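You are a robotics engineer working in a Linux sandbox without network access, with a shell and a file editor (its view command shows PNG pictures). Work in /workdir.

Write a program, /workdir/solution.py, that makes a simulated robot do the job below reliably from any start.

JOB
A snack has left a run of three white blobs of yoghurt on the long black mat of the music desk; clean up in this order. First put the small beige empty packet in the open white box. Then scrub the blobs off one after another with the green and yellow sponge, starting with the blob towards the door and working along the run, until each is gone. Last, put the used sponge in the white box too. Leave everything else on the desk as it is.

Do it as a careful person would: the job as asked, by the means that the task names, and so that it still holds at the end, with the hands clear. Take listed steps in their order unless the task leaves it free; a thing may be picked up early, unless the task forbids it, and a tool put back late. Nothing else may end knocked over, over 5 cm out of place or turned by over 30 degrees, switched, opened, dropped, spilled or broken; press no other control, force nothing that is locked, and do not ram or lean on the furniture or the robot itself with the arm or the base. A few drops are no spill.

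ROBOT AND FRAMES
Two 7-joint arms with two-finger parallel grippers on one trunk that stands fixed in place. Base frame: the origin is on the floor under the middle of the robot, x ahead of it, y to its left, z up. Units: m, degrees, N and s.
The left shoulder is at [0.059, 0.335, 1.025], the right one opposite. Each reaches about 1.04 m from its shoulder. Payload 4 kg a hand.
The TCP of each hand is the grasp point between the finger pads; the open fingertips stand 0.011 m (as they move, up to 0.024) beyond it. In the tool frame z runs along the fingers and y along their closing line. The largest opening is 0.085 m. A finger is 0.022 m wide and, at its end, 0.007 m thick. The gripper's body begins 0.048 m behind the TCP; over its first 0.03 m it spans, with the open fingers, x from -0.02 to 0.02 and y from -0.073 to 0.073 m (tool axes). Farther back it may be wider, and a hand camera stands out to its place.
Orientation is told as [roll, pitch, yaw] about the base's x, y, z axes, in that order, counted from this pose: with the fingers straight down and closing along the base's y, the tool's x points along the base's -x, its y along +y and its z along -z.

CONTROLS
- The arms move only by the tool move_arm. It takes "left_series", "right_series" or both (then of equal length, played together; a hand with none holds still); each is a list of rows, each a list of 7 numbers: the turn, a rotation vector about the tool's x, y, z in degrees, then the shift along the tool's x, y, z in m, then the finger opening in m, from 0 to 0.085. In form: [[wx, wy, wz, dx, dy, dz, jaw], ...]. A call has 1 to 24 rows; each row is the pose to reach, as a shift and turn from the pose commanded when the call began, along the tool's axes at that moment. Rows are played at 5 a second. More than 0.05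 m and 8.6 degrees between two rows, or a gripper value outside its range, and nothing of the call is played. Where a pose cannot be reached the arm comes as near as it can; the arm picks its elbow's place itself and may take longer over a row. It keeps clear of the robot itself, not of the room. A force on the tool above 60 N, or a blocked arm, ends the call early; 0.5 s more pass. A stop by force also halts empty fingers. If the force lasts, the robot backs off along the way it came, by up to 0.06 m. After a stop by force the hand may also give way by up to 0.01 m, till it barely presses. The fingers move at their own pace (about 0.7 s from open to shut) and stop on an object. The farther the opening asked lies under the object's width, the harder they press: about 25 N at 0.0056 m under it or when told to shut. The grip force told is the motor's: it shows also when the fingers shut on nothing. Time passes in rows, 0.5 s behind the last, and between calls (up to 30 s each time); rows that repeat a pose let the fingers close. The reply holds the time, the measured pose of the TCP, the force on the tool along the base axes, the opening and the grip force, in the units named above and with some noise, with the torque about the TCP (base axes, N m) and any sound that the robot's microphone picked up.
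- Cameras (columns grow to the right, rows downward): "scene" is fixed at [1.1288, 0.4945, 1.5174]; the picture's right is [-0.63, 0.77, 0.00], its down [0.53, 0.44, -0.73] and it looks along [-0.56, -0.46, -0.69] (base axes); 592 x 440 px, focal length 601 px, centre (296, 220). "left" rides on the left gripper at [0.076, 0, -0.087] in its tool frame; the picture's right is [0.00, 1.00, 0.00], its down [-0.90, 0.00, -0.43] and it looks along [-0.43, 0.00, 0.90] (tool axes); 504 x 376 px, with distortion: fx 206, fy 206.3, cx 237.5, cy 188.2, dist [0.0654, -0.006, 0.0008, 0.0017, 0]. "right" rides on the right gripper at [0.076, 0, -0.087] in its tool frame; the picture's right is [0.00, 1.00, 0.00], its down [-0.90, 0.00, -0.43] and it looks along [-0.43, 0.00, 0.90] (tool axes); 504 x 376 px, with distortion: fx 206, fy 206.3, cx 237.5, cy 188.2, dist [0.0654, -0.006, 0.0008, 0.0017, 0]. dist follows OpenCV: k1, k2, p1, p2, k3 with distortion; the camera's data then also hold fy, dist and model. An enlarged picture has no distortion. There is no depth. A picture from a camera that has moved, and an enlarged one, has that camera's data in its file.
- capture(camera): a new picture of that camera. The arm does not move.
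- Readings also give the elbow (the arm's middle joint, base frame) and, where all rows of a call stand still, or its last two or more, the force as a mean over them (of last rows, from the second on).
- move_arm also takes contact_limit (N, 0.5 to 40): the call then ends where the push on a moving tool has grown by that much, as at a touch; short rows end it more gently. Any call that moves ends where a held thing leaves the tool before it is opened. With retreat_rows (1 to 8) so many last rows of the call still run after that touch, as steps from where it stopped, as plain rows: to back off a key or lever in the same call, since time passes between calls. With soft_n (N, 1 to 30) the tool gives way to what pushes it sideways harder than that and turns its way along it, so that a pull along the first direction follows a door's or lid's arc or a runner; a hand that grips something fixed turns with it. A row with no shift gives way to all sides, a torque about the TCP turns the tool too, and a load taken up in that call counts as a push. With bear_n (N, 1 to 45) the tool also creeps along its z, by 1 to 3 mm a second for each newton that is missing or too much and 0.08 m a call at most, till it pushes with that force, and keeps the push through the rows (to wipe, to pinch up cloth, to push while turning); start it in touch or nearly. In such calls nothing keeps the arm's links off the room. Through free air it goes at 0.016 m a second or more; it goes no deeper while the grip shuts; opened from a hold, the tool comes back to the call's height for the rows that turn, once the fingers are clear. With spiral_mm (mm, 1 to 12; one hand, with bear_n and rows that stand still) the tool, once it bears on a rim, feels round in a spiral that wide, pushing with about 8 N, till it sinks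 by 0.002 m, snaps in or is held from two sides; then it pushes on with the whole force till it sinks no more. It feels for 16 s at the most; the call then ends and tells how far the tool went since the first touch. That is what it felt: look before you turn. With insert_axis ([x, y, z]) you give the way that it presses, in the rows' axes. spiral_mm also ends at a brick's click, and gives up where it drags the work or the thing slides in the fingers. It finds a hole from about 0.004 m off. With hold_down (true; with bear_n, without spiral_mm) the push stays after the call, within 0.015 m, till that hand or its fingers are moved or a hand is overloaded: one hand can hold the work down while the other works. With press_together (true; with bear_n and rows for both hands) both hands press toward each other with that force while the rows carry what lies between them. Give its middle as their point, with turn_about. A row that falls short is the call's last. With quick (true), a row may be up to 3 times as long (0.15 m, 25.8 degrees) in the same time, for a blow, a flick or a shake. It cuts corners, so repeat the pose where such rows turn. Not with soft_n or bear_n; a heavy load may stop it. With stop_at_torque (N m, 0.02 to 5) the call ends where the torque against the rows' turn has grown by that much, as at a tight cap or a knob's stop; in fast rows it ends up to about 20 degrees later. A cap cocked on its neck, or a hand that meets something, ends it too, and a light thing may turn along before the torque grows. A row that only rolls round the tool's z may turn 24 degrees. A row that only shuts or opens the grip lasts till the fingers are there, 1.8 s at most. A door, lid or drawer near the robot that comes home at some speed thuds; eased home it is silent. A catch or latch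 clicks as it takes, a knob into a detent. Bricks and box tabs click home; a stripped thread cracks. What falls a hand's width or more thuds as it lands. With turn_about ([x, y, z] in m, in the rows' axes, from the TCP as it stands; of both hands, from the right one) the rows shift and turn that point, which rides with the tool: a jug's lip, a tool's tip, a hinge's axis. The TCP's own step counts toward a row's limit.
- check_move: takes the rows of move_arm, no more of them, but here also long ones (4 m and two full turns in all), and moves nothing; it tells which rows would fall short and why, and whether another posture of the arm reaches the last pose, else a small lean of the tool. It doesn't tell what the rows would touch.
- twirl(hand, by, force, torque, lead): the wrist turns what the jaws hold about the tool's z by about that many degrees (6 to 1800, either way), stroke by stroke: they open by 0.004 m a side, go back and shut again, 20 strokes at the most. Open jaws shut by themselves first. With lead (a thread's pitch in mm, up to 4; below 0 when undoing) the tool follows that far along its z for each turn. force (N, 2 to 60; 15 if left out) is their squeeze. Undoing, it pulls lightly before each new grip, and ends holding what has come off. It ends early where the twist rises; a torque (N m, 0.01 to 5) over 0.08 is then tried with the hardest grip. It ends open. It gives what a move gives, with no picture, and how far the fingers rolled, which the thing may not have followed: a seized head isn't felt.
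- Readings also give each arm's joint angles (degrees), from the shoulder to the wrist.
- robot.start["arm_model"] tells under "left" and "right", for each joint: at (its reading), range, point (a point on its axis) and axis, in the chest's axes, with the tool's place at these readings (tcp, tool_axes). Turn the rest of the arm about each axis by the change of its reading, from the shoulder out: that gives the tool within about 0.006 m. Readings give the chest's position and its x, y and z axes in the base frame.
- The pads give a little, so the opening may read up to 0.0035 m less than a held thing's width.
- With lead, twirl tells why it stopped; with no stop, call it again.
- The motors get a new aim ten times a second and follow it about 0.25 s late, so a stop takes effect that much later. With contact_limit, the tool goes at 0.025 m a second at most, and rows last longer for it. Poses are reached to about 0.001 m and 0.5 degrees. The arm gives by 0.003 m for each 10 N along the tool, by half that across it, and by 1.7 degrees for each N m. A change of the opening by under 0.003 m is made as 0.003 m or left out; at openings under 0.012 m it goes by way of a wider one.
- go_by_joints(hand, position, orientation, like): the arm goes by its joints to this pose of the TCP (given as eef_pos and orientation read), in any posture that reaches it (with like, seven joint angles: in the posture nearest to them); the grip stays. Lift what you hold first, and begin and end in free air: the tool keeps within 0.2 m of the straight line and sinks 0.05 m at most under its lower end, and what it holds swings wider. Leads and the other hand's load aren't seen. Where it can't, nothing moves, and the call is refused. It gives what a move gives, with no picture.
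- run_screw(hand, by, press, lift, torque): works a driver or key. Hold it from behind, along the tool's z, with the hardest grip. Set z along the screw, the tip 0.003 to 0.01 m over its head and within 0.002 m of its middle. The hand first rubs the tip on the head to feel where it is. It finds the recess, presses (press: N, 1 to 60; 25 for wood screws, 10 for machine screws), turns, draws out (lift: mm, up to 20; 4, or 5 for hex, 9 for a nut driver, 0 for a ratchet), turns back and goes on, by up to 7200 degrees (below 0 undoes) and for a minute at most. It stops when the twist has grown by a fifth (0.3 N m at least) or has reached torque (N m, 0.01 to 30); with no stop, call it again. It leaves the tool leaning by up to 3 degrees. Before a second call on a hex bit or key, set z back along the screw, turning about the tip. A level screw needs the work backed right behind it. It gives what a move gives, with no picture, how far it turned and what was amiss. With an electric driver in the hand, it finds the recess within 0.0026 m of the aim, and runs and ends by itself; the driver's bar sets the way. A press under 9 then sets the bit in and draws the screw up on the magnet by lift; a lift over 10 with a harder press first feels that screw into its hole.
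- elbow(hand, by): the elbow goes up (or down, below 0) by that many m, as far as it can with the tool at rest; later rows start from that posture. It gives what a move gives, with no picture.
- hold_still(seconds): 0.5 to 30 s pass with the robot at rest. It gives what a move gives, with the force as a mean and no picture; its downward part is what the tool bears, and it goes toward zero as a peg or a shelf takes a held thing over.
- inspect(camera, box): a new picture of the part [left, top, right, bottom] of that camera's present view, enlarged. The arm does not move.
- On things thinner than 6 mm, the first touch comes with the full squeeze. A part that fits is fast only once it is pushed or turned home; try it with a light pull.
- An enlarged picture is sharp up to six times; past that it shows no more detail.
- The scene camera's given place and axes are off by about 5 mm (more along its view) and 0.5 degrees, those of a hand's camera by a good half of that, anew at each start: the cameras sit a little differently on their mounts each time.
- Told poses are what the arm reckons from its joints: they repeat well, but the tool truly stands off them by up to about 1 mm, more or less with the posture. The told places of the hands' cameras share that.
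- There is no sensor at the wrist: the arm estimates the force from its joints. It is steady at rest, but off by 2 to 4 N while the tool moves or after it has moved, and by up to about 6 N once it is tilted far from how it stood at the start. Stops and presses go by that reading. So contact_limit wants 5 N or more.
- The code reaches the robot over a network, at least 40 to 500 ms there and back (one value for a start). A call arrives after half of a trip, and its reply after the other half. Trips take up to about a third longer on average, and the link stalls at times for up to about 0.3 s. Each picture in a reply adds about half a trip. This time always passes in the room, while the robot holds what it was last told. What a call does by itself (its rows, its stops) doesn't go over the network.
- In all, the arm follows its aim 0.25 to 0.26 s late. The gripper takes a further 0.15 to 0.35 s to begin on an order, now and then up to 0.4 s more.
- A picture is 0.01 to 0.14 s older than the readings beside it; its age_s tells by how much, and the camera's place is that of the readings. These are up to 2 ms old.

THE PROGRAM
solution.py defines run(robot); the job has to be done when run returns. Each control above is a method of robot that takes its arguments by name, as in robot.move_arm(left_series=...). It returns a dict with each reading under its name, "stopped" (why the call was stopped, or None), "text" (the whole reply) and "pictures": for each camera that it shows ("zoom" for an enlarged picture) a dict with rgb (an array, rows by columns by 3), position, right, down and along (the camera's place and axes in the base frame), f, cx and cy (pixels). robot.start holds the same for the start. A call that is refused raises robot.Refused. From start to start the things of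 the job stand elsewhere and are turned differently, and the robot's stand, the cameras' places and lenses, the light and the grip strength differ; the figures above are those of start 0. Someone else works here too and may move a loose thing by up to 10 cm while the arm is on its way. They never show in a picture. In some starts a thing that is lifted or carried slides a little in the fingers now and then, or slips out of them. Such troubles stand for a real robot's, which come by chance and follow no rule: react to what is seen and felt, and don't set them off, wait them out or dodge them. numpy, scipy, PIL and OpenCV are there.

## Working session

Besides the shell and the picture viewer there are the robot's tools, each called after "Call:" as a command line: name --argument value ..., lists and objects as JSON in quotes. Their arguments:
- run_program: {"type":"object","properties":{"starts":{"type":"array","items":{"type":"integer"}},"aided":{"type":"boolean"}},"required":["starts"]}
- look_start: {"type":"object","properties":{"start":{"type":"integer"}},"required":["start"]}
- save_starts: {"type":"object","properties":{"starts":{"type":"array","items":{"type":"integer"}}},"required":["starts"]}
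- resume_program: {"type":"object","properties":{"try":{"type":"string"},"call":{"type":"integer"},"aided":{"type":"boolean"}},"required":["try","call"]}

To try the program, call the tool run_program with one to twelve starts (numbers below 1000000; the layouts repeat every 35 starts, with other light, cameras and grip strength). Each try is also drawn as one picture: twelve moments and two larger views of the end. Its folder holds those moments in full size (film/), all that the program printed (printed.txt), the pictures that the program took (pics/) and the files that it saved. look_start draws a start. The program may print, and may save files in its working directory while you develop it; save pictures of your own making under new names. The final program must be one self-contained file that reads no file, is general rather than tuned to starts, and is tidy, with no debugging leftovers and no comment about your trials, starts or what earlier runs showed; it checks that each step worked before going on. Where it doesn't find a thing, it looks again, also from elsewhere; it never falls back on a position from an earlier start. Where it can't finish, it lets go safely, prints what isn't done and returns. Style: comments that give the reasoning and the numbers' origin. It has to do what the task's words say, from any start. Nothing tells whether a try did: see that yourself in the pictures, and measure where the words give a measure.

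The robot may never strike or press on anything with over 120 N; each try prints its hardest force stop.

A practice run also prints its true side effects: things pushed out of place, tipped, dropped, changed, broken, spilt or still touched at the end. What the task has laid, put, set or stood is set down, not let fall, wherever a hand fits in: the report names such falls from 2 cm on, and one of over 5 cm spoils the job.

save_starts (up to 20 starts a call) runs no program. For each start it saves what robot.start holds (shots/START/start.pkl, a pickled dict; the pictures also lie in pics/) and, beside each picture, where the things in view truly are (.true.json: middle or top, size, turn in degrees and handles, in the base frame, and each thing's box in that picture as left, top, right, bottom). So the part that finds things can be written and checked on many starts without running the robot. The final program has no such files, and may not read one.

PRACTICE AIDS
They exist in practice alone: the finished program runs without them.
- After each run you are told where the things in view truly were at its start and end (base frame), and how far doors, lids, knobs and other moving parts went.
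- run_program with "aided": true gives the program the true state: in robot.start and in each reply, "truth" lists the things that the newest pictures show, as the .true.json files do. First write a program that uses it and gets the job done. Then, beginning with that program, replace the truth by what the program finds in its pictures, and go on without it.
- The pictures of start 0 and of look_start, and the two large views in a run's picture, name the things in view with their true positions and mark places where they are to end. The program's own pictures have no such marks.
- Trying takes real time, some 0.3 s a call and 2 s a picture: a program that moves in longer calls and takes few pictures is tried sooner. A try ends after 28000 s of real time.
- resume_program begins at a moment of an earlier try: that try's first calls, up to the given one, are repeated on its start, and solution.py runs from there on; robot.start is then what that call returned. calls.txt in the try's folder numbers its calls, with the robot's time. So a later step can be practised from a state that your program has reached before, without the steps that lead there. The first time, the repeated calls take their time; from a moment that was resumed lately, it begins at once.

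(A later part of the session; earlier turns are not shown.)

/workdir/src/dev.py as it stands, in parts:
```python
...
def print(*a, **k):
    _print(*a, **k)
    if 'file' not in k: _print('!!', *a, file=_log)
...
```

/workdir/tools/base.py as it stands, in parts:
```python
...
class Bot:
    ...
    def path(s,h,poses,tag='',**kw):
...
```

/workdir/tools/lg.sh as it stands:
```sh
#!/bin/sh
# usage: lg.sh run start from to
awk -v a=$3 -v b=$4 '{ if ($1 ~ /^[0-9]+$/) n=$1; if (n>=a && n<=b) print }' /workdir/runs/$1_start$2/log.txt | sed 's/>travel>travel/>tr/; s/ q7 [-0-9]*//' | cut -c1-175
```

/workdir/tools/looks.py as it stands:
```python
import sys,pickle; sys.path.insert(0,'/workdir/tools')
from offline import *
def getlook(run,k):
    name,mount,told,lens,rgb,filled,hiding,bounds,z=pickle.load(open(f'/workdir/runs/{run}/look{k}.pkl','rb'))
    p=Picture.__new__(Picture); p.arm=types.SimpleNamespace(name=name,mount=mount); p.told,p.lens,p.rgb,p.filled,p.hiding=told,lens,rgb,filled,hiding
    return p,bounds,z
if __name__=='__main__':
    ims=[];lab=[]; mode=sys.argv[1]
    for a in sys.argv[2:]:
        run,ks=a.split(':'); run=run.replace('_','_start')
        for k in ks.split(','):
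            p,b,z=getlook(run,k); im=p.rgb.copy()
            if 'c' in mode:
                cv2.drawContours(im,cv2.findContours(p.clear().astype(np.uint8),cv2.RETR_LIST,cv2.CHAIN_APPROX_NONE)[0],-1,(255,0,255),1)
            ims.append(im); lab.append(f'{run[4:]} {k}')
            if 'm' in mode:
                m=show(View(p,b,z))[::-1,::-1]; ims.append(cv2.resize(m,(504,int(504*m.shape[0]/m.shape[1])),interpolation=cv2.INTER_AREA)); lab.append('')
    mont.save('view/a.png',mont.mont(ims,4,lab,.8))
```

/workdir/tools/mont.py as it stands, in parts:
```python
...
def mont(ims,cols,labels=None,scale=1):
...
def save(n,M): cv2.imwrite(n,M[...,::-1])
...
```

Call:
run_program --starts '[12,20,34,2,25]' --aided true

```text
start 12: the program ran to its end; ended at 391 s after 213 calls; force stops 0; side effects: none; picture: runs/016_start12/film.png
truly, at the start (base frame, m): empty packet middle [0.717, -0.279, 0.761], turned -51.0 degrees; storage box middle [0.715, 0.255, 0.778], turned 155.0 degrees; sponge middle [0.765, 0.01, 0.769]; desk mat middle [0.744, -0.006, 0.751], turned -90.0 degrees; cooler power button middle [0.363, 0.439, 0.76], slid to -0.0 (shut 0.0, open 0.001); cooler speed button middle [0.331, 0.468, 0.76], slid to -0.0 (shut 0.0, open 0.001); microphone middle [0.944, 0.216, 0.945], turned to 0.0 degrees (shut 0.0, open 60.0)
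truly, at the end (base frame, m): empty packet middle [0.744, 0.244, 0.765], turned -118.0 degrees; storage box middle [0.715, 0.255, 0.778], turned 155.0 degrees; sponge middle [0.765, 0.01, 0.769]; cooler power button middle [0.363, 0.439, 0.76], slid to -0.0 (shut 0.0, open 0.001); cooler speed button middle [0.331, 0.468, 0.76], slid to -0.0 (shut 0.0, open 0.001); cooler cool button middle [0.3, 0.498, 0.76], slid to -0.0 (shut 0.0, open 0.001); tablet middle [0.749, 0.588, 0.818], turned -54.0 degrees; phone middle [0.741, -0.494, 0.755], turned -92.0 degrees; tablet wake button middle [0.814, 0.493, 0.821], slid to -0.0 (shut 0.0, open 0.001); tablet stand middle [0.752, 0.59, 0.8], turned -54.0 degrees; guitar pick middle [0.838, -0.435, 0.753], turned -60.0 degrees; black laptop lid middle [0.806, -0.663, 0.771], turned to -0.0 degrees (shut 0.0, open 104.0); wooden block middle [0.882, 0.528, 0.772], turned -68.0 degrees; pitch wheel middle [0.909, 0.43, 0.791], turned to 0.0 degrees (shut 0.0, open 35.0); modulation wheel middle [0.908, 0.39, 0.791], turned to 0.0 degrees (shut -35.0, open 35.0); highest a piano key middle [0.911, -0.433, 0.794], turned to -0.0 degrees (shut 0.0, open 3.0)
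truly, parts that move: cooler power button slides from 0 (shut) to 1 (open) mm: -0 at the start, -0 to -0 on the way, -0 at the end; cooler speed button slides from 0 (shut) to 1 (open) mm: -0 at the start, -0 to -0 on the way, -0 at the end; microphone turns from 0 (shut) to 60 (open) degrees: 0 at the start, 0 to 0 on the way, 0 at the end; high f piano key turns from 0 (shut) to 3 (open) degrees: -0 at the start, -0 to -0 on the way, -0 at the end; high g piano key turns from 0 (shut) to 3 (open) degrees: -0 at the start, -0 to -0 on the way, -0 at the end; high e piano key turns from 0 (shut) to 3 (open) degrees: -0 at the start, -0 to -0 on the way, -0 at the end; high a piano key turns from 0 (shut) to 3 (open) degrees: -0 at the start, -0 to -0 on the way, -0 at the end; high d piano key turns from 0 (shut) to 3 (open) degrees: -0 at the start, -0 to -0 on the way, -0 at the end
DROP sponge [-0.048  0.029] 107
Trying again: the packet slipped out of the left hand.
Trying again: the left hand got no proper hold on the packet.
Trying again: the packet slipped out of the left hand.
DROP sponge [-0.036  0.04 ] 124
DROP box [-0.021 -0.069] 150
DROP sponge [-0.023 -0.048] 141
DROP sponge [-0.017  0.043] 136

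start 20: the program ran to its end; ended at 387 s after 193 calls; force stops 0; side effects: none; picture: runs/016_start20/film.png
truly, at the start (base frame, m): empty packet middle [0.65, -0.256, 0.761], turned 177.0 degrees; storage box middle [0.7, 0.408, 0.778], turned 90.0 degrees; sponge middle [0.765, 0.06, 0.769]; cooler power button middle [0.363, 0.489, 0.76], slid to -0.0 (shut 0.0, open 0.001); cooler speed button middle [0.331, 0.518, 0.76], slid to -0.0 (shut 0.0, open 0.001); phone middle [0.741, -0.444, 0.755], turned -92.0 degrees; cooler cool button middle [0.3, 0.548, 0.76], slid to -0.0 (shut 0.0, open 0.001); desk mat middle [0.744, 0.044, 0.751], turned -90.0 degrees
truly, at the end (base frame, m): empty packet middle [0.71, 0.375, 0.765], turned 179.0 degrees; storage box middle [0.7, 0.408, 0.778], turned 90.0 degrees; sponge middle [0.765, 0.06, 0.769]; cooler power button middle [0.363, 0.489, 0.76], slid to -0.0 (shut 0.0, open 0.001); cooler speed button middle [0.331, 0.518, 0.76], slid to -0.0 (shut 0.0, open 0.001); phone middle [0.741, -0.444, 0.755], turned -92.0 degrees; cooler cool button middle [0.3, 0.548, 0.76], slid to -0.0 (shut 0.0, open 0.001); tablet middle [0.749, 0.638, 0.818], turned -54.0 degrees; tablet wake button middle [0.814, 0.543, 0.821], slid to -0.0 (shut 0.0, open 0.001); cooler swing button middle [0.269, 0.577, 0.76], slid to -0.0 (shut 0.0, open 0.001); tablet stand middle [0.752, 0.64, 0.8], turned -54.0 degrees; guitar pick middle [0.838, -0.385, 0.753], turned -60.0 degrees; black laptop lid middle [0.806, -0.613, 0.771], turned to -0.0 degrees (shut 0.0, open 104.0); black laptop middle [0.806, -0.611, 0.759], turned 2.0 degrees; modulation wheel middle [0.908, 0.44, 0.791], turned to 0.0 degrees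 (shut -35.0, open 35.0); highest b piano key middle [0.911, -0.408, 0.794], turned to -0.0 degrees (shut 0.0, open 3.0)
truly, parts that move: cooler power button slides from 0 (shut) to 1 (open) mm: -0 at the start, -0 to -0 on the way, -0 at the end; cooler speed button slides from 0 (shut) to 1 (open) mm: -0 at the start, -0 to -0 on the way, -0 at the end; cooler cool button slides from 0 (shut) to 1 (open) mm: -0 at the start, -0 to -0 on the way, -0 at the end; high a piano key turns from 0 (shut) to 3 (open) degrees: -0 at the start, -0 to -0 on the way, -0 at the end; high b piano key turns from 0 (shut) to 3 (open) degrees: -0 at the start, -0 to -0 on the way, -0 at the end; high g piano key turns from 0 (shut) to 3 (open) degrees: -0 at the start, -0 to -0 on the way, -0 at the end; highest c piano key turns from 0 (shut) to 3 (open) degrees: -0 at the start, -0 to -0 on the way, -0 at the end; high f piano key turns from 0 (shut) to 3 (open) degrees: -0 at the start, -0 to -0 on the way, -0 at the end
DROP sponge [-0.039 -0.012] 208
DROP sponge [-0.034 -0.058] 117
Trying again: the packet slipped out of the left hand.
Trying again: the packet moved while the hand came down.
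DROP box [ 0.05  -0.076] 135
DROP sponge [-0.024 -0.044] 103
DROP sponge [-0.032 -0.002] 185

start 34: the program ran to its end; ended at 261 s after 162 calls; force stops 0; side effects: white box was pushed out of place; picture: runs/016_start34/film.png
truly, at the start (base frame, m): empty packet middle [0.784, -0.078, 0.761], turned 9.0 degrees; storage box middle [0.692, 0.304, 0.778], turned -48.0 degrees; sponge middle [0.765, 0.06, 0.769]; desk mat middle [0.744, 0.044, 0.751], turned -90.0 degrees; cooler power button middle [0.363, 0.489, 0.76], slid to -0.0 (shut 0.0, open 0.001); short adapter cable middle [0.826, -0.002, 0.757], turned -90.0 degrees; cooler speed button middle [0.331, 0.518, 0.76], slid to -0.0 (shut 0.0, open 0.001); microphone middle [0.944, 0.266, 0.945], turned to 0.0 degrees (shut 0.0, open 60.0)
truly, at the end (base frame, m): empty packet middle [0.753, 0.368, 0.765], turned -140.0 degrees; storage box middle [0.733, 0.391, 0.778], turned -47.0 degrees; sponge middle [0.765, 0.06, 0.769]; cooler power button middle [0.363, 0.489, 0.76], slid to -0.0 (shut 0.0, open 0.001); phone middle [0.741, -0.444, 0.755], turned -92.0 degrees; tablet middle [0.749, 0.638, 0.818], turned -54.0 degrees; tablet wake button middle [0.814, 0.543, 0.821], slid to -0.0 (shut 0.0, open 0.001); tablet stand middle [0.752, 0.64, 0.8], turned -54.0 degrees; guitar pick middle [0.838, -0.385, 0.753], turned -60.0 degrees; black laptop lid middle [0.806, -0.613, 0.771], turned to -0.0 degrees (shut 0.0, open 104.0); black laptop middle [0.806, -0.611, 0.759], turned 2.0 degrees; highest b piano key middle [0.911, -0.408, 0.794], turned to -0.0 degrees (shut 0.0, open 3.0); modulation wheel middle [0.908, 0.44, 0.791], turned to 0.0 degrees (shut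 -35.0, open 35.0); highest a piano key middle [0.911, -0.383, 0.794], turned to -0.0 degrees (shut 0.0, open 3.0); pitch wheel middle [0.909, 0.48, 0.791], turned to 0.0 degrees (shut 0.0, open 35.0); highest g piano key middle [0.912, -0.358, 0.794], turned to -0.0 degrees (shut 0.0, open 3.0)
truly, parts that move: cooler power button slides from 0 (shut) to 1 (open) mm: -0 at the start, -0 to -0 on the way, -0 at the end; cooler speed button slides from 0 (shut) to 1 (open) mm: -0 at the start, -0 to -0 on the way, -0 at the end; microphone turns from 0 (shut) to 60 (open) degrees: 0 at the start, 0 to 0 on the way, 0 at the end; high a piano key turns from 0 (shut) to 3 (open) degrees: -0 at the start, -0 to -0 on the way, -0 at the end; high b piano key turns from 0 (shut) to 3 (open) degrees: -0 at the start, -0 to -0 on the way, -0 at the end; high g piano key turns from 0 (shut) to 3 (open) degrees: -0 at the start, -0 to -0 on the way, -0 at the end; highest c piano key turns from 0 (shut) to 3 (open) degrees: -0 at the start, -0 to -0 on the way, -0 at the end; high f piano key turns from 0 (shut) to 3 (open) degrees: -0 at the start, -0 to -0 on the way, -0 at the end
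DROP sponge [-0.015 -0.054] 187
DROP sponge [-0.024  0.051] 135
DROP box [ 0.057 -0.06 ] 189
DROP sponge [-0.039 -0.048] 103
DROP sponge [-0.023  0.05 ] 161

start 2: the program ran to its end; ended at 92 s after 45 calls; force stops 0; side effects: none; picture: runs/016_start2/film.png
truly, at the start (base frame, m): empty packet middle [0.708, -0.316, 0.761], turned 71.0 degrees; storage box middle [0.746, 0.135, 0.778], turned -141.0 degrees; sponge middle [0.815, -0.04, 0.769]
truly, at the end (base frame, m): empty packet middle [0.828, 0.054, 0.761], turned -5.0 degrees; storage box middle [0.746, 0.135, 0.778], turned -141.0 degrees; sponge middle [0.815, -0.04, 0.769]; cooler power button middle [0.413, 0.389, 0.76], slid to -0.0 (shut 0.0, open 0.001); cooler speed button middle [0.381, 0.418, 0.76], slid to -0.0 (shut 0.0, open 0.001); cooler cool button middle [0.35, 0.448, 0.76], slid to -0.0 (shut 0.0, open 0.001); cooler swing button middle [0.319, 0.477, 0.76], slid to -0.0 (shut 0.0, open 0.001); tablet middle [0.799, 0.538, 0.818], turned -54.0 degrees; phone middle [0.791, -0.544, 0.755], turned -92.0 degrees; tablet stand middle [0.802, 0.54, 0.8], turned -54.0 degrees
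truly, parts that move: high d piano key turns from 0 (shut) to 3 (open) degrees: -0 at the start, -0 to -0 on the way, -0 at the end; high e piano key turns from 0 (shut) to 3 (open) degrees: -0 at the start, -0 to -0 on the way, -0 at the end; high c piano key turns from 0 (shut) to 3 (open) degrees: -0 at the start, -0 to -0 on the way, -0 at the end; cooler power button slides from 0 (shut) to 1 (open) mm: -0 at the start, -0 to -0 on the way, -0 at the end; cooler speed button slides from 0 (shut) to 1 (open) mm: -0 at the start, -0 to -0 on the way, -0 at the end; cooler cool button slides from 0 (shut) to 1 (open) mm: -0 at the start, -0 to -0 on the way, -0 at the end; microphone turns from 0 (shut) to 60 (open) degrees: 0 at the start, 0 to 0 on the way, 0 at the end; high f piano key turns from 0 (shut) to 3 (open) degrees: -0 at the start, -0 to -0 on the way, -0 at the end
DROP sponge [0.011 0.051] 178
STUCK neither hand can take the packet where it lies

start 25: the program crashed; ended at 84 s after 39 calls; force stops 0; side effects: empty packet is still touched; picture: runs/016_start25/film.png
truly, at the start (base frame, m): empty packet middle [0.743, -0.098, 0.761], turned -129.0 degrees; storage box middle [0.683, 0.329, 0.778], turned 108.0 degrees; sponge middle [0.715, 0.06, 0.769]
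truly, at the end (base frame, m): empty packet middle [0.634, 0.167, 0.831], turned 163.0 degrees; storage box middle [0.668, 0.395, 0.778], turned 108.0 degrees; sponge middle [0.715, 0.06, 0.769]; desk mat middle [0.694, 0.044, 0.751], turned -90.0 degrees; short adapter cable middle [0.776, -0.002, 0.757], turned -90.0 degrees; low f piano key middle [0.871, 0.157, 0.793], turned to -0.0 degrees (shut 0.0, open 3.0); low e piano key middle [0.872, 0.175, 0.793], turned to -0.0 degrees (shut 0.0, open 3.0); low g piano key middle [0.87, 0.132, 0.793], turned to -0.0 degrees (shut 0.0, open 3.0); low d piano key middle [0.873, 0.201, 0.793], turned to -0.0 degrees (shut 0.0, open 3.0); low a piano key middle [0.87, 0.107, 0.793], turned to -0.0 degrees (shut 0.0, open 3.0); low c piano key middle [0.873, 0.226, 0.793], turned to -0.0 degrees (shut 0.0, open 3.0); low b piano key middle [0.87, 0.082, 0.793], turned to -0.0 degrees (shut 0.0, open 3.0); medium c piano key middle [0.87, 0.063, 0.793], turned to -0.0 degrees (shut 0.0, open 3.0); medium d piano key middle [0.87, 0.038, 0.793], turned to -0.0 degrees (shut 0.0, open 3.0); medium e piano key middle [0.869, 0.012, 0.793], turned to -0.0 degrees (shut 0.0, open 3.0); handheld console middle [0.923, 0.162, 0.823], turned -91.0 degrees
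truly, parts that move: high a piano key turns from 0 (shut) to 3 (open) degrees: -0 at the start, -0 to -0 on the way, -0 at the end; high b piano key turns from 0 (shut) to 3 (open) degrees: -0 at the start, -0 to -0 on the way, -0 at the end; high g piano key turns from 0 (shut) to 3 (open) degrees: -0 at the start, -0 to -0 on the way, -0 at the end; highest c piano key turns from 0 (shut) to 3 (open) degrees: -0 at the start, -0 to -0 on the way, -0 at the end; high f piano key turns from 0 (shut) to 3 (open) degrees: -0 at the start, -0 to -0 on the way, -0 at the end; highest d piano key turns from 0 (shut) to 3 (open) degrees: -0 at the start, -0 to -0 on the way, -0 at the end; high e piano key turns from 0 (shut) to 3 (open) degrees: -0 at the start, -0 to -0 on the way, -0 at the end; highest e piano key turns from 0 (shut) to 3 (open) degrees: -0 at the start, -0 to -0 on the way, -0 at the end
Traceback (most recent call last):
  File "solution.py", line 1232, in run
    if -.004 < t.beside(xy) < .016 and d.bounds[0, 0] + .04 < xy[0] < d.bounds[1, 0] - .08 and xy[1] < d.things[BOX].xy[1] - .04 and w.stretch(pose) < REACH: break
                                                                                                       ~~~~~~~~^^^^^
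KeyError: Kind(name='box', size=(0.15, 0.135, 0.05), corner=0.015, soft=False)
```

```bash
cd /workdir && echo == 25; grep -E "box|!!|close|release" runs/016_start25/log.txt | sed 's/ q7.*//; s/ F\[[^]]*\]//; s/packet \[[^;]*; //; s/sponge \[[^;]*; //' | cut -c1-130 | head -12; echo == 34;  grep -E "box|!!|STOP" runs/016_start34/log.txt | sed 's/ q7.*//; s/packet \[[^;]*; //; s/sponge \[[^;]*; //' | cut -c1-130 | head -40
```

```text
== 25
16   look1 l box [0.681 0.329] y108 h50 f0 err[-2 -0]z25 -0
23 t54.4  pick>close r2 [0.7366 -0.1067 0.7806] ypr[-129 35 -0] w43.2 g16.3
29 t65.1  lay_down>put>release r2 [0.6230 0.1709 0.7810] ypr[163 35 0] w64.4 g0.1
34   look9 l box LOST
38 t82.6  pick>close l2 [0.6272 0.1699 0.7806] ypr[164 15 0] w43.2 g16.1
== 34
16   look1 l box [0.690 0.303] y132 h50 f0 err[-2 -1]z25 0
!! DROP sponge [-0.015 -0.054] 187
!! DROP sponge [-0.024  0.051] 135
!! DROP box [ 0.057 -0.06 ] 189
80   look17 l box [0.732 0.390] y133 h50 f0 err[-1 -1]z25 -0
82   look18 l box [0.732 0.390] y133 h50 f0 err[-1 -1]z25 -0
91 t150.3  lay_down>put>lower l4 [0.6643 0.1890 0.7796] ypr[167 15 0] w43.6 g7.6 F[0.2 -2.7 0.3]
!! DROP sponge [-0.039 -0.048] 103
!! DROP sponge [-0.023  0.05 ] 161
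157 t253.1  stow>put>lower l4 [0.7471 0.3679 0.7879] ypr[-137 15 10] w43.6 g9.4 F[1.1 -1.7 1.4]
```

```bash
cd /workdir && sh tools/lg.sh 016 34 68 82 | cut -c1-140; echo; sh tools/lg.sh 016 25 25 39 | cut -c1-140; python3 tools/looks.py x 016_34:15,16,17 016_25:7,8,9,10
```

```text
68   look15 l packet [0.783 0.161] y166 h16 f0 err[0 0]z8 -0; sponge [0.766 0.060] y90 h32 f0 err[1 0]z16 
69 t118.9  pick>tr l1 [0.7667 0.1661 0.8423] ypr[166 15 -0] w64.4 g0.0 F[-0.4 -0.9 -1.8]  
70   look16 l packet [0.783 0.161] y166 h16 f0 err[-0 0]z8 -0; sponge [0.766 0.060] y90 h32 f0 err[1 0]z16 
71 t120.1  pick>tr l1 [0.7665 0.1660 0.8424] ypr[166 15 -0] w64.4 g0.1 F[-0.4 -0.8 -1.7]  
72 t123.2  pick>lower l4 [0.7660 0.1666 0.7794] ypr[166 15 -0] w64.4 g0.1 F[0.3 -1.6 1.1]  
74 t125.6  pick>close l2 [0.7661 0.1664 0.7800] ypr[166 15 -0] w43.2 g9.2 F[-0.3 -1.8 0.7]  
75 t127.4  pick>tr l6 [0.7655 0.1668 0.8503] ypr[166 15 -0] w43.2 g9.5 F[0.2 -1.5 -1.2]  
76 t128.9  travel>travel l4 [0.7306 0.2408 0.8507] ypr[-171 15 -0] w43.2 g9.3 F[1.4 -3.1 -1.3]  
77 t130.5  release l2 [0.7300 0.2411 0.8499] ypr[-171 15 -0] w63.7 g0.0 F[2.1 -1.9 -0.9]  
!! DROP box [ 0.057 -0.06 ] 189
78 t131.7 hold_still    
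79 t133.0  look_down>tr l3 [0.7067 0.2439 0.9124] ypr[-180 28 -0] w85.1 g0.2 F[1.0 -2.5 -1.0]  
80   look17 l packet [0.730 0.247] y18 h16 f0 err[-0 -0]z8 -0; box [0.732 0.390] y133 h50 f0 err[-1 -1]z25 -0
81 t135.2  pick>tr l5 [0.7129 0.2430 0.8421] ypr[-162 15 -0] w64.4 g0.1 F[1.9 -3.0 0.8]  
82   look18 l packet [0.730 0.247] y18 h16 f0 err[0 -0]z8 -0; box [0.732 0.390] y133 h50 f0 err[-1 -1]z25 -0

25 t58.9  lay_down>put>tr r10 [0.6227 0.1709 0.8522] ypr[163 35 0] w43.2 g15.8 F[0.6 -0.4 -1.9]  
26   look7 r sponge [0.712 0.063] y90 h32 f0 err[-3 3]z16 
27 t60.0  lay_down>put>tr r1 [0.6230 0.1708 0.8520] ypr[163 35 0] w43.2 g16.7 F[0.5 -0.3 -1.8]  
28 t63.5  lay_down>put>lower r4 [0.6230 0.1709 0.7809] ypr[163 35 0] w43.2 g16.6 F[1.0 -1.1 0.2]  
29 t65.1  lay_down>put>release r2 [0.6230 0.1709 0.7810] ypr[163 35 0] w64.4 g0.1 F[1.0 -1.1 -0.2]  
30 t66.9  lay_down>put>tr r6 [0.6227 0.1706 0.8449] ypr[163 35 0] w64.4 g0.0 F[1.7 -1.4 -1.8]  
31   look8 r packet [0.633 0.167] y163 h16 f0 err[-1 0]z8 0; sponge [0.713 0.062] y90 h32 f0 err[-2 2]z16 
32 t72.1  pick>park>tr r18 [0.5194 -0.4194 1.0036] ypr[180 35 0] w85.2 g0.3 F[1.7 -0.2 -1.1]  
33 t75.5  pick>tr l10 [0.6294 0.1697 0.8439] ypr[163 15 0] w64.4 g0.0 F[-2.5 0.5 1.2]  
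34   look9 l packet [0.632 0.168] y163 h16 f0 err[-2 1]z8 0; sponge [0.713 0.062] y90 h32 f0 err[-2 2]z16 ; box LOST
35 t77.4  pick>tr l1 [0.6278 0.1698 0.8429] ypr[163 15 0] w64.4 g0.0 F[-2.2 0.7 0.9]  
36 t80.5  pick>lower l4 [0.6267 0.1696 0.7801] ypr[163 15 0] w64.4 g0.0 F[-0.7 -1.0 1.0]  
38 t82.6  pick>close l2 [0.6272 0.1699 0.7806] ypr[164 15 0] w43.2 g16.1 F[-1.1 -1.1 1.3]  
39 t84.4  pick>tr l6 [0.6276 0.1696 0.8505] ypr[164 15 0] w43.2 g15.5 F[0.1 -1.2 0.9]  Traceback (most recent call last):
  File "/workdir/tools/looks.py", line 12, in <module>
    p,b,z=getlook(run,k); im=p.rgb.copy()
          ~~~~~~~^^^^^^^
  File "/workdir/tools/looks.py", line 4, in getlook
    name,mount,told,lens,rgb,filled,hiding,bounds,z=pickle.load(open(f'/workdir/runs/{run}/look{k}.pkl','rb'))
                                                                ~~~~^^^^^^^^^^^^^^^^^^^^^^^^^^^^^^^^^^^^^^^^^
FileNotFoundError: [Errno 2] No such file or directory: '/workdir/runs/016_start25/look10.pkl'
```

View /workdir/view/a.png

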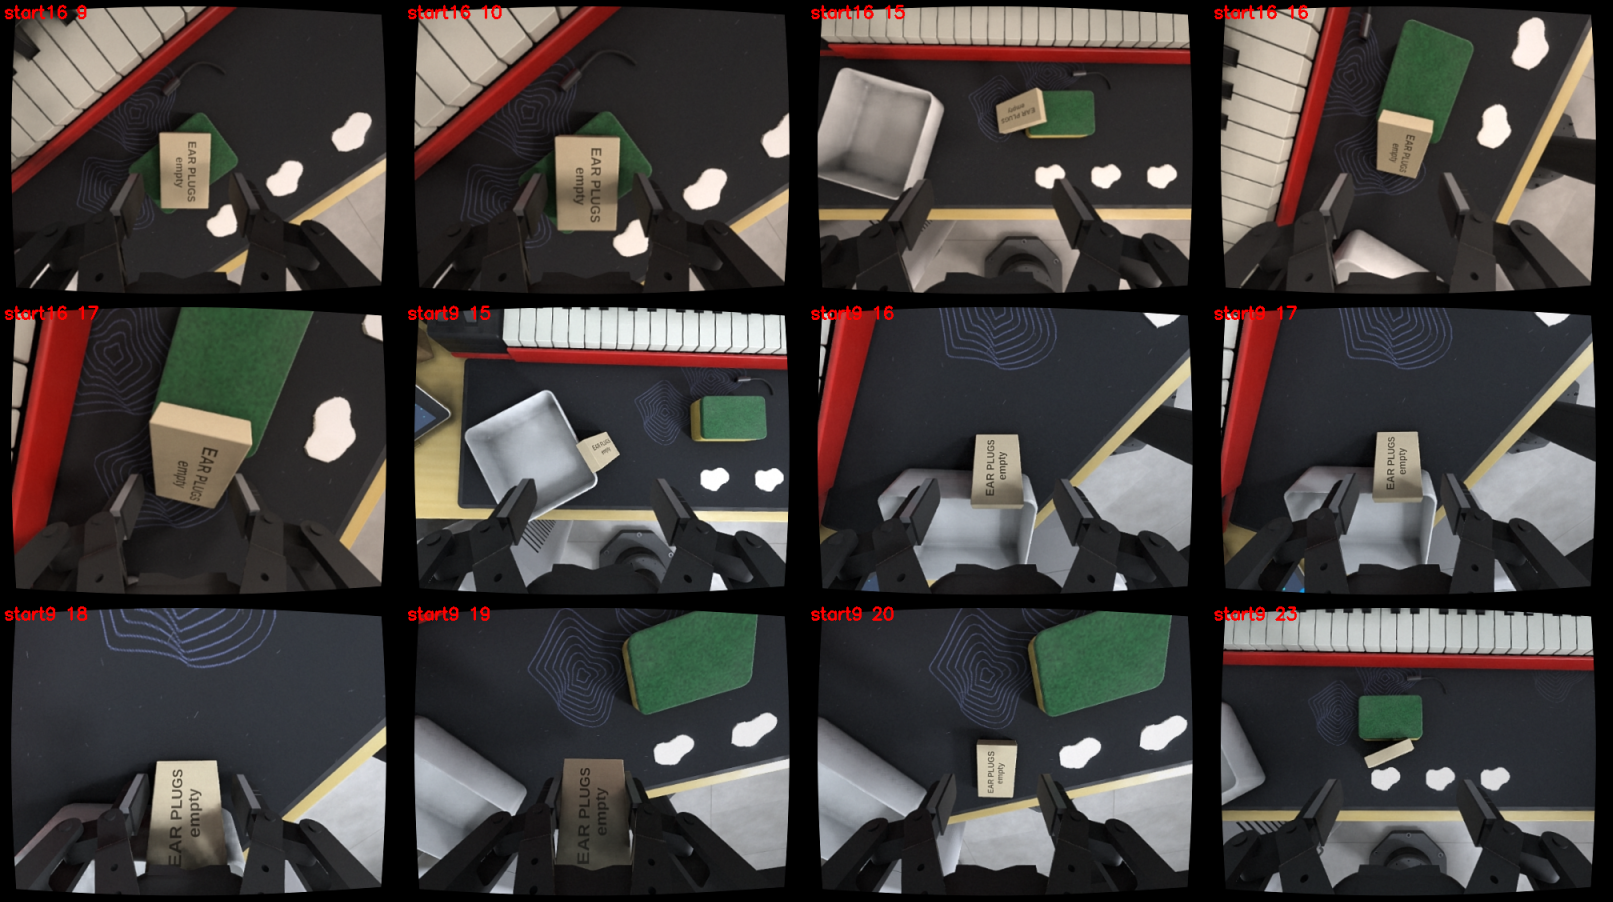

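```bash
cd /workdir && python3 tools/looks.py x 016_34:11,13,14,16,17 016_25:7,8,9; grep -n "look[0-9]* " runs/016_start34/log.txt | sed -n 6,17p | cut -c1-60 | tr '\n' ';'; sh tools/lg.sh 016 34 60 68 | cut -c1-130
```

```text
18:18   look6 l packet [0.785 -0.078] y9 h16 f0 err[1 -0]z8 ;28:28   look7 l packet [0.759 -0.048] y7 h16 f0 err[1 -1]z8 ;30:30   look8 l packet [0.759 -0.047] y7 h16 f0 err[1 -0]z8 ;36:37   look9 l sponge [0.766 0.061] y90 h32 f0 err[1 1]z16 ;41:42   look10 l packet [0.752 0.165] y166 h16 f0 err[0 0]z8;43:44   look11 l packet [0.752 0.165] y167 h16 f0 err[-0 -0];53:54   look12 l packet [0.737 0.116] y138 h16 f0 GUESS err[;55:56   look13 l sponge [0.765 0.060] y90 h32 f0 err[0 -0]z1;61:63   look14 l ;66:68   look15 l packet [0.783 0.161] y166 h16 f0 err[0 0]z8;68:70   look16 l packet [0.783 0.161] y166 h16 f0 err[-0 0]z;78:80   look17 l packet [0.730 0.247] y18 h16 f0 err[-0 -0]z;60 t106.1  pick>close l2 [0.7330 0.1201 0.7803] ypr[138 15 -0] w43.6 g7.5 F[0.5 -1.0 -0.1]  
61 t107.9  pick>tr l6 [0.7328 0.1202 0.8497] ypr[138 15 -0] w43.2 g7.9 F[0.5 -3.0 -2.9]  
62 t109.4  lay_down>put>tr l4 [0.7604 0.1654 0.8507] ypr[166 15 -0] w43.2 g8.0 F[-0.4 -1.8 -1.1]  
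63   look14 l 
64 t110.6  lay_down>put>tr l1 [0.7606 0.1656 0.8504] ypr[166 15 -0] w43.2 g7.2 F[0.4 -1.5 -1.2]  
65 t114.1  lay_down>put>lower l4 [0.7604 0.1664 0.7802] ypr[166 15 -0] w43.2 g6.7 F[0.7 -1.4 1.9]  
66 t115.7  lay_down>put>release l2 [0.7605 0.1664 0.7792] ypr[166 15 -0] w64.4 g0.0 F[-0.8 -1.9 -0.6]  
67 t117.5  lay_down>put>tr l6 [0.7607 0.1657 0.8419] ypr[166 15 -0] w64.4 g0.1 F[0.4 -0.4 -3.1]  
68   look15 l packet [0.783 0.161] y166 h16 f0 err[0 0]z8 -0; sponge [0.766 0.060] y90 h32 f0 err[1 0]z16 
```

View /workdir/view/a.png

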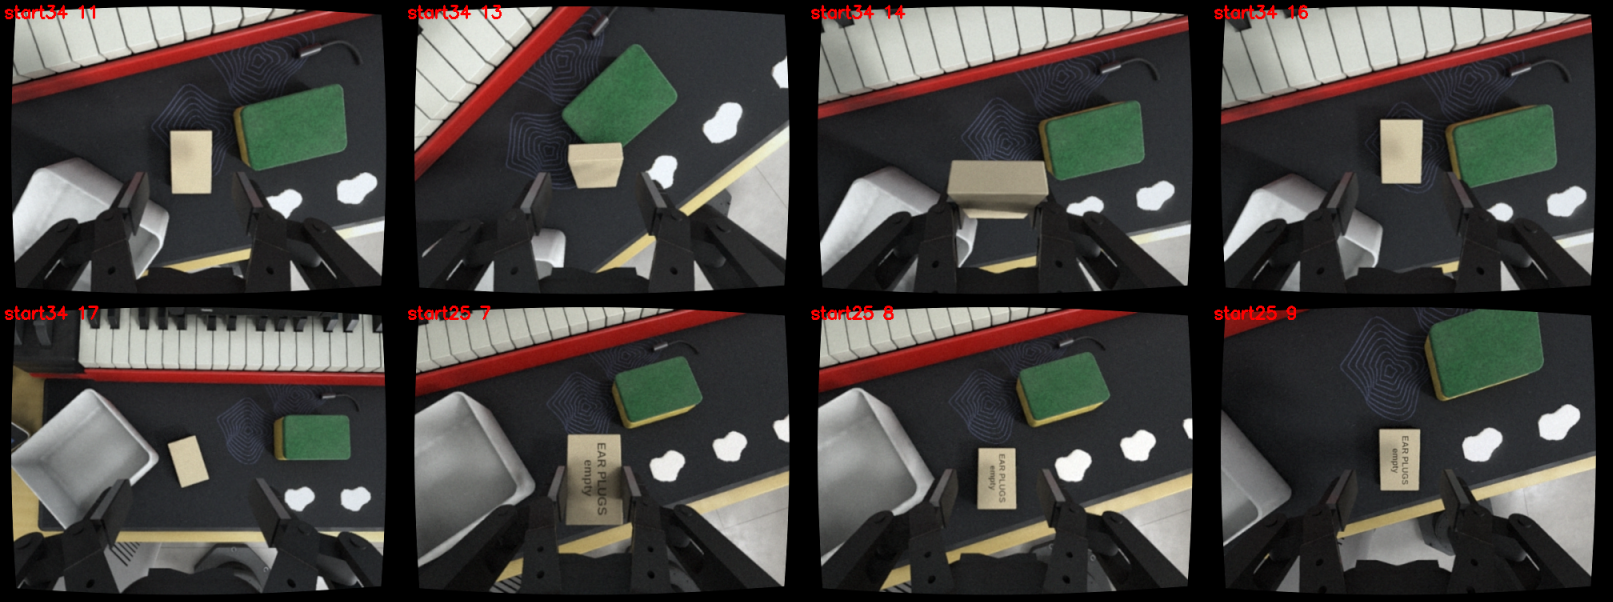

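```bash
cd /workdir && ls runs/016_start34/pics | wc -l; ls runs/016_start34/pics | grep png | sed -n 150,175p | tr '\n' ' '; echo; grep -A14 -e '^--76$' runs/016_start34/texts.txt | cut -c1-200 | head -30; ls runs/016_start34/ | grep -v look
```

```text
96

--76
time_s: 128.9
left_eef_pos: [0.7306, 0.2408, 0.8507]
left_orientation: [-0.1, 15.0, -170.9]
left_wrist_force: [1.4, -3.1, -1.3]
left_wrist_torque: [0.44, 0.13, 0.01]
left_width: 0.0432
left_grip_force: 9.3
left_joint angles: [12.8, 49.9, 6.3, 67.9, -0.1, 48.2, -18.3]
left_elbow: [0.3752, 0.2639, 1.295]
right_eef_pos: [0.5199, -0.4197, 1.0017]
right_orientation: [-0.3, 35.3, 179.7]
right_wrist_force: [-0.2, 0.3, -0.7]
right_wrist_torque: [-0.15, -0.14, -0.01]
right_width: 0.0851
calls.txt
film
film.png
log.txt
pics
printed.txt
solution.py
texts.txt
```

```bash
cd /workdir && ls runs/016_start34/pics | grep png | sed -n 22,32p | tr '\n' ' '; ls runs/016_start34/film; python3 - <<'E'
import sys,glob,cv2; sys.path.insert(0,'tools'); import mont
f=sorted(glob.glob('runs/016_start34/pics/*.png'))
print([(i,x[-12:-4]) for i,x in enumerate(f)][18:32])
E
grep -c capture runs/016_start34/calls.txt; grep -n capture runs/016_start34/calls.txt | awk '{print NR":"$1}' | sed -n 17,25p | tr '\n' ' '
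```

```text
079_left.png 085_left.png 087_left.png 091_left.png 099_left.png 101_left.png 105_left.png 109_left.png 115_left.png 117_left.png 121_left.png 00_0s.png
01_30s.png
02_51s.png
03_63s.png
04_80s.png
05_96s.png
06_116s.png
07_140s.png
08_169s.png
09_190s.png
10_226s.png
11_261s.png
[(18, '068_left'), (19, '070_left'), (20, '074_left'), (21, '079_left'), (22, '085_left'), (23, '087_left'), (24, '091_left'), (25, '099_left'), (26, '101_left'), (27, '105_left'), (28, '109_left'), (29, '115_left'), (30, '117_left'), (31, '121_left')]
45
17:56:56 18:59:59 19:63:63 20:68:68 21:70:70 22:73:73 23:80:80 24:82:82 25:85:85 
```

```bash
cd /workdir && python3 - <<'E'
import sys,glob,cv2; sys.path.insert(0,'tools'); import mont
f=[f'runs/016_start34/pics/{k}_left.png' for k in ('087','091','099')]+[f'runs/016_start34/film/{k}.png' for k in ('06_116s','07_140s','11_261s')]
mont.save('view/a.png',mont.mont([cv2.resize(cv2.imread(x)[...,::-1],(440,328),interpolation=cv2.INTER_AREA) for x in f],3,[x[-12:] for x in f]))
E
```

```text
(no output)
```

View /workdir/view/a.png

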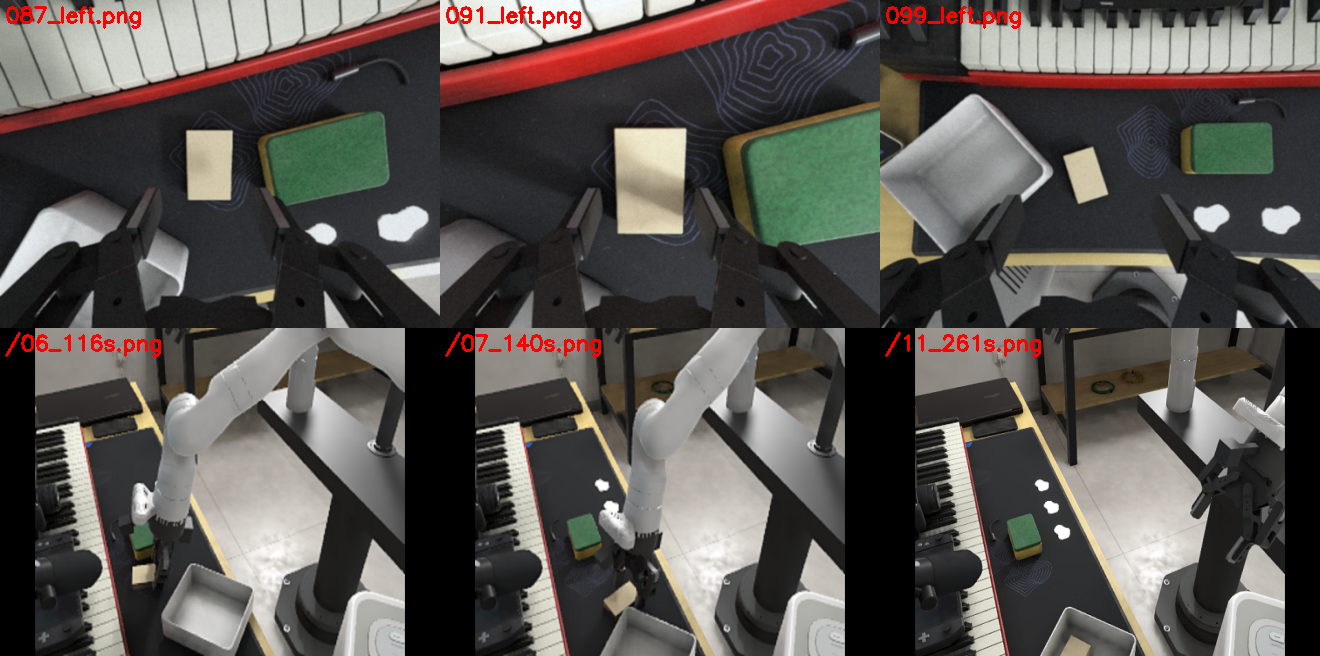

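```bash
cd /workdir && cat > solution.py <<'E'
def run(robot):
    for i in range(3):
        r = robot.capture(camera='scene'); t = r['truth']; t = t['things'] if isinstance(t, dict) else t
        print(r.get('time_s'), [(x['name'], x['centre']) for x in t if x['name'] in ('storage box', 'empty packet')])
        robot.hold_still(seconds=0.5)
E
```

```text
(no output)
```

Call:
resume_program --try "016_start34" --call 76 --aided true

```text
start 34: the program ran to its end; ended at 133 s after 6 calls; force stops 0; side effects: empty packet is still touched; picture: runs/017_start34/film.png
truly, at the start (base frame, m): empty packet middle [0.784, -0.078, 0.761], turned 9.0 degrees; storage box middle [0.692, 0.304, 0.778], turned -48.0 degrees; sponge middle [0.765, 0.06, 0.769]; desk mat middle [0.744, 0.044, 0.751], turned -90.0 degrees; cooler power button middle [0.363, 0.489, 0.76], slid to -0.0 (shut 0.0, open 0.001); short adapter cable middle [0.826, -0.002, 0.757], turned -90.0 degrees; cooler speed button middle [0.331, 0.518, 0.76], slid to -0.0 (shut 0.0, open 0.001); microphone middle [0.944, 0.266, 0.945], turned to 0.0 degrees (shut 0.0, open 60.0)
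truly, at the end (base frame, m): empty packet middle [0.747, 0.244, 0.831], turned 9.0 degrees; storage box middle [0.692, 0.304, 0.778], turned -48.0 degrees; sponge middle [0.765, 0.06, 0.769]; lowest b piano key middle [0.923, 0.245, 0.793], turned to -0.0 degrees (shut 0.0, open 3.0); low c piano key middle [0.923, 0.226, 0.793], turned to -0.0 degrees (shut 0.0, open 3.0); lowest a piano key middle [0.923, 0.27, 0.793], turned to -0.0 degrees (shut 0.0, open 3.0); low d piano key middle [0.923, 0.201, 0.793], turned to -0.0 degrees (shut 0.0, open 3.0); lowest g piano key middle [0.923, 0.295, 0.793], turned to -0.0 degrees (shut 0.0, open 3.0); low e piano key middle [0.922, 0.175, 0.793], turned to -0.0 degrees (shut 0.0, open 3.0); low f piano key middle [0.921, 0.157, 0.793], turned to -0.0 degrees (shut 0.0, open 3.0); lowest f piano key middle [0.924, 0.32, 0.793], turned to -0.0 degrees (shut 0.0, open 3.0); desk mat middle [0.744, 0.044, 0.751], turned -90.0 degrees; lowest e piano key middle [0.925, 0.339, 0.793], turned to -0.0 degrees (shut 0.0, open 3.0); low g piano key middle [0.92, 0.132, 0.793], turned to -0.0 degrees (shut 0.0, open 3.0); lowest a sharp piano key middle [0.957, 0.256, 0.8], turned to -0.0 degrees (shut 0.0, open 3.0); low c sharp piano key middle [0.956, 0.214, 0.8], turned to -0.0 degrees (shut 0.0, open 3.0)
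truly, parts that move: cooler power button slides from 0 (shut) to 1 (open) mm: -0 at the start, -0 to -0 on the way, -0 at the end; cooler speed button slides from 0 (shut) to 1 (open) mm: -0 at the start, -0 to -0 on the way, -0 at the end; microphone turns from 0 (shut) to 60 (open) degrees: 0 at the start, 0 to 0 on the way, 0 at the end; high a piano key turns from 0 (shut) to 3 (open) degrees: -0 at the start, -0 to -0 on the way, -0 at the end; high b piano key turns from 0 (shut) to 3 (open) degrees: -0 at the start, -0 to -0 on the way, -0 at the end; high g piano key turns from 0 (shut) to 3 (open) degrees: -0 at the start, -0 to -0 on the way, -0 at the end; highest c piano key turns from 0 (shut) to 3 (open) degrees: -0 at the start, -0 to -0 on the way, -0 at the end; high f piano key turns from 0 (shut) to 3 (open) degrees: -0 at the start, -0 to -0 on the way, -0 at the end
None [('empty packet', [0.747, 0.244, 0.832]), ('storage box', [0.692, 0.304, 0.778])]
None [('empty packet', [0.747, 0.244, 0.831]), ('storage box', [0.692, 0.304, 0.778])]
None [('empty packet', [0.747, 0.244, 0.831]), ('storage box', [0.692, 0.304, 0.778])]
```

Call:
resume_program --try "016_start34" --call 77 --aided true

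```text
start 34: the program ran to its end; ended at 135 s after 6 calls; force stops 0; side effects: white box was pushed out of place; picture: runs/018_start34/film.png
truly, at the start (base frame, m): empty packet middle [0.784, -0.078, 0.761], turned 9.0 degrees; storage box middle [0.692, 0.304, 0.778], turned -48.0 degrees; sponge middle [0.765, 0.06, 0.769]; desk mat middle [0.744, 0.044, 0.751], turned -90.0 degrees; cooler power button middle [0.363, 0.489, 0.76], slid to -0.0 (shut 0.0, open 0.001); short adapter cable middle [0.826, -0.002, 0.757], turned -90.0 degrees; cooler speed button middle [0.331, 0.518, 0.76], slid to -0.0 (shut 0.0, open 0.001); microphone middle [0.944, 0.266, 0.945], turned to 0.0 degrees (shut 0.0, open 60.0)
truly, at the end (base frame, m): empty packet middle [0.73, 0.247, 0.761], turned 18.0 degrees; storage box middle [0.733, 0.391, 0.778], turned -47.0 degrees; sponge middle [0.765, 0.06, 0.769]; lowest b piano key middle [0.923, 0.245, 0.793], turned to -0.0 degrees (shut 0.0, open 3.0); low c piano key middle [0.923, 0.226, 0.793], turned to -0.0 degrees (shut 0.0, open 3.0); lowest a piano key middle [0.923, 0.27, 0.793], turned to -0.0 degrees (shut 0.0, open 3.0); low d piano key middle [0.923, 0.201, 0.793], turned to -0.0 degrees (shut 0.0, open 3.0); lowest g piano key middle [0.923, 0.295, 0.793], turned to -0.0 degrees (shut 0.0, open 3.0); low e piano key middle [0.922, 0.175, 0.793], turned to -0.0 degrees (shut 0.0, open 3.0); low f piano key middle [0.921, 0.157, 0.793], turned to -0.0 degrees (shut 0.0, open 3.0); lowest f piano key middle [0.924, 0.32, 0.793], turned to -0.0 degrees (shut 0.0, open 3.0); desk mat middle [0.744, 0.044, 0.751], turned -90.0 degrees; lowest e piano key middle [0.925, 0.339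, 0.793], turned to -0.0 degrees (shut 0.0, open 3.0); low g piano key middle [0.92, 0.132, 0.793], turned to -0.0 degrees (shut 0.0, open 3.0); lowest a sharp piano key middle [0.957, 0.256, 0.8], turned to -0.0 degrees (shut 0.0, open 3.0); low c sharp piano key middle [0.956, 0.214, 0.8], turned to -0.0 degrees (shut 0.0, open 3.0)
truly, parts that move: cooler power button slides from 0 (shut) to 1 (open) mm: -0 at the start, -0 to -0 on the way, -0 at the end; cooler speed button slides from 0 (shut) to 1 (open) mm: -0 at the start, -0 to -0 on the way, -0 at the end; microphone turns from 0 (shut) to 60 (open) degrees: 0 at the start, 0 to 0 on the way, 0 at the end; lowest b piano key turns from 0 (shut) to 3 (open) degrees: -0 at the start, -0 to -0 on the way, -0 at the end; low c piano key turns from 0 (shut) to 3 (open) degrees: -0 at the start, -0 to -0 on the way, -0 at the end; lowest a piano key turns from 0 (shut) to 3 (open) degrees: -0 at the start, -0 to -0 on the way, -0 at the end; low d piano key turns from 0 (shut) to 3 (open) degrees: -0 at the start, -0 to -0 on the way, -0 at the end; lowest g piano key turns from 0 (shut) to 3 (open) degrees: -0 at the start, -0 to -0 on the way, -0 at the end
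None [('empty packet', [0.73, 0.247, 0.761]), ('storage box', [0.733, 0.391, 0.778])]
None [('empty packet', [0.73, 0.247, 0.761]), ('storage box', [0.733, 0.391, 0.778])]
None [('empty packet', [0.73, 0.247, 0.761]), ('storage box', [0.733, 0.391, 0.778])]
```

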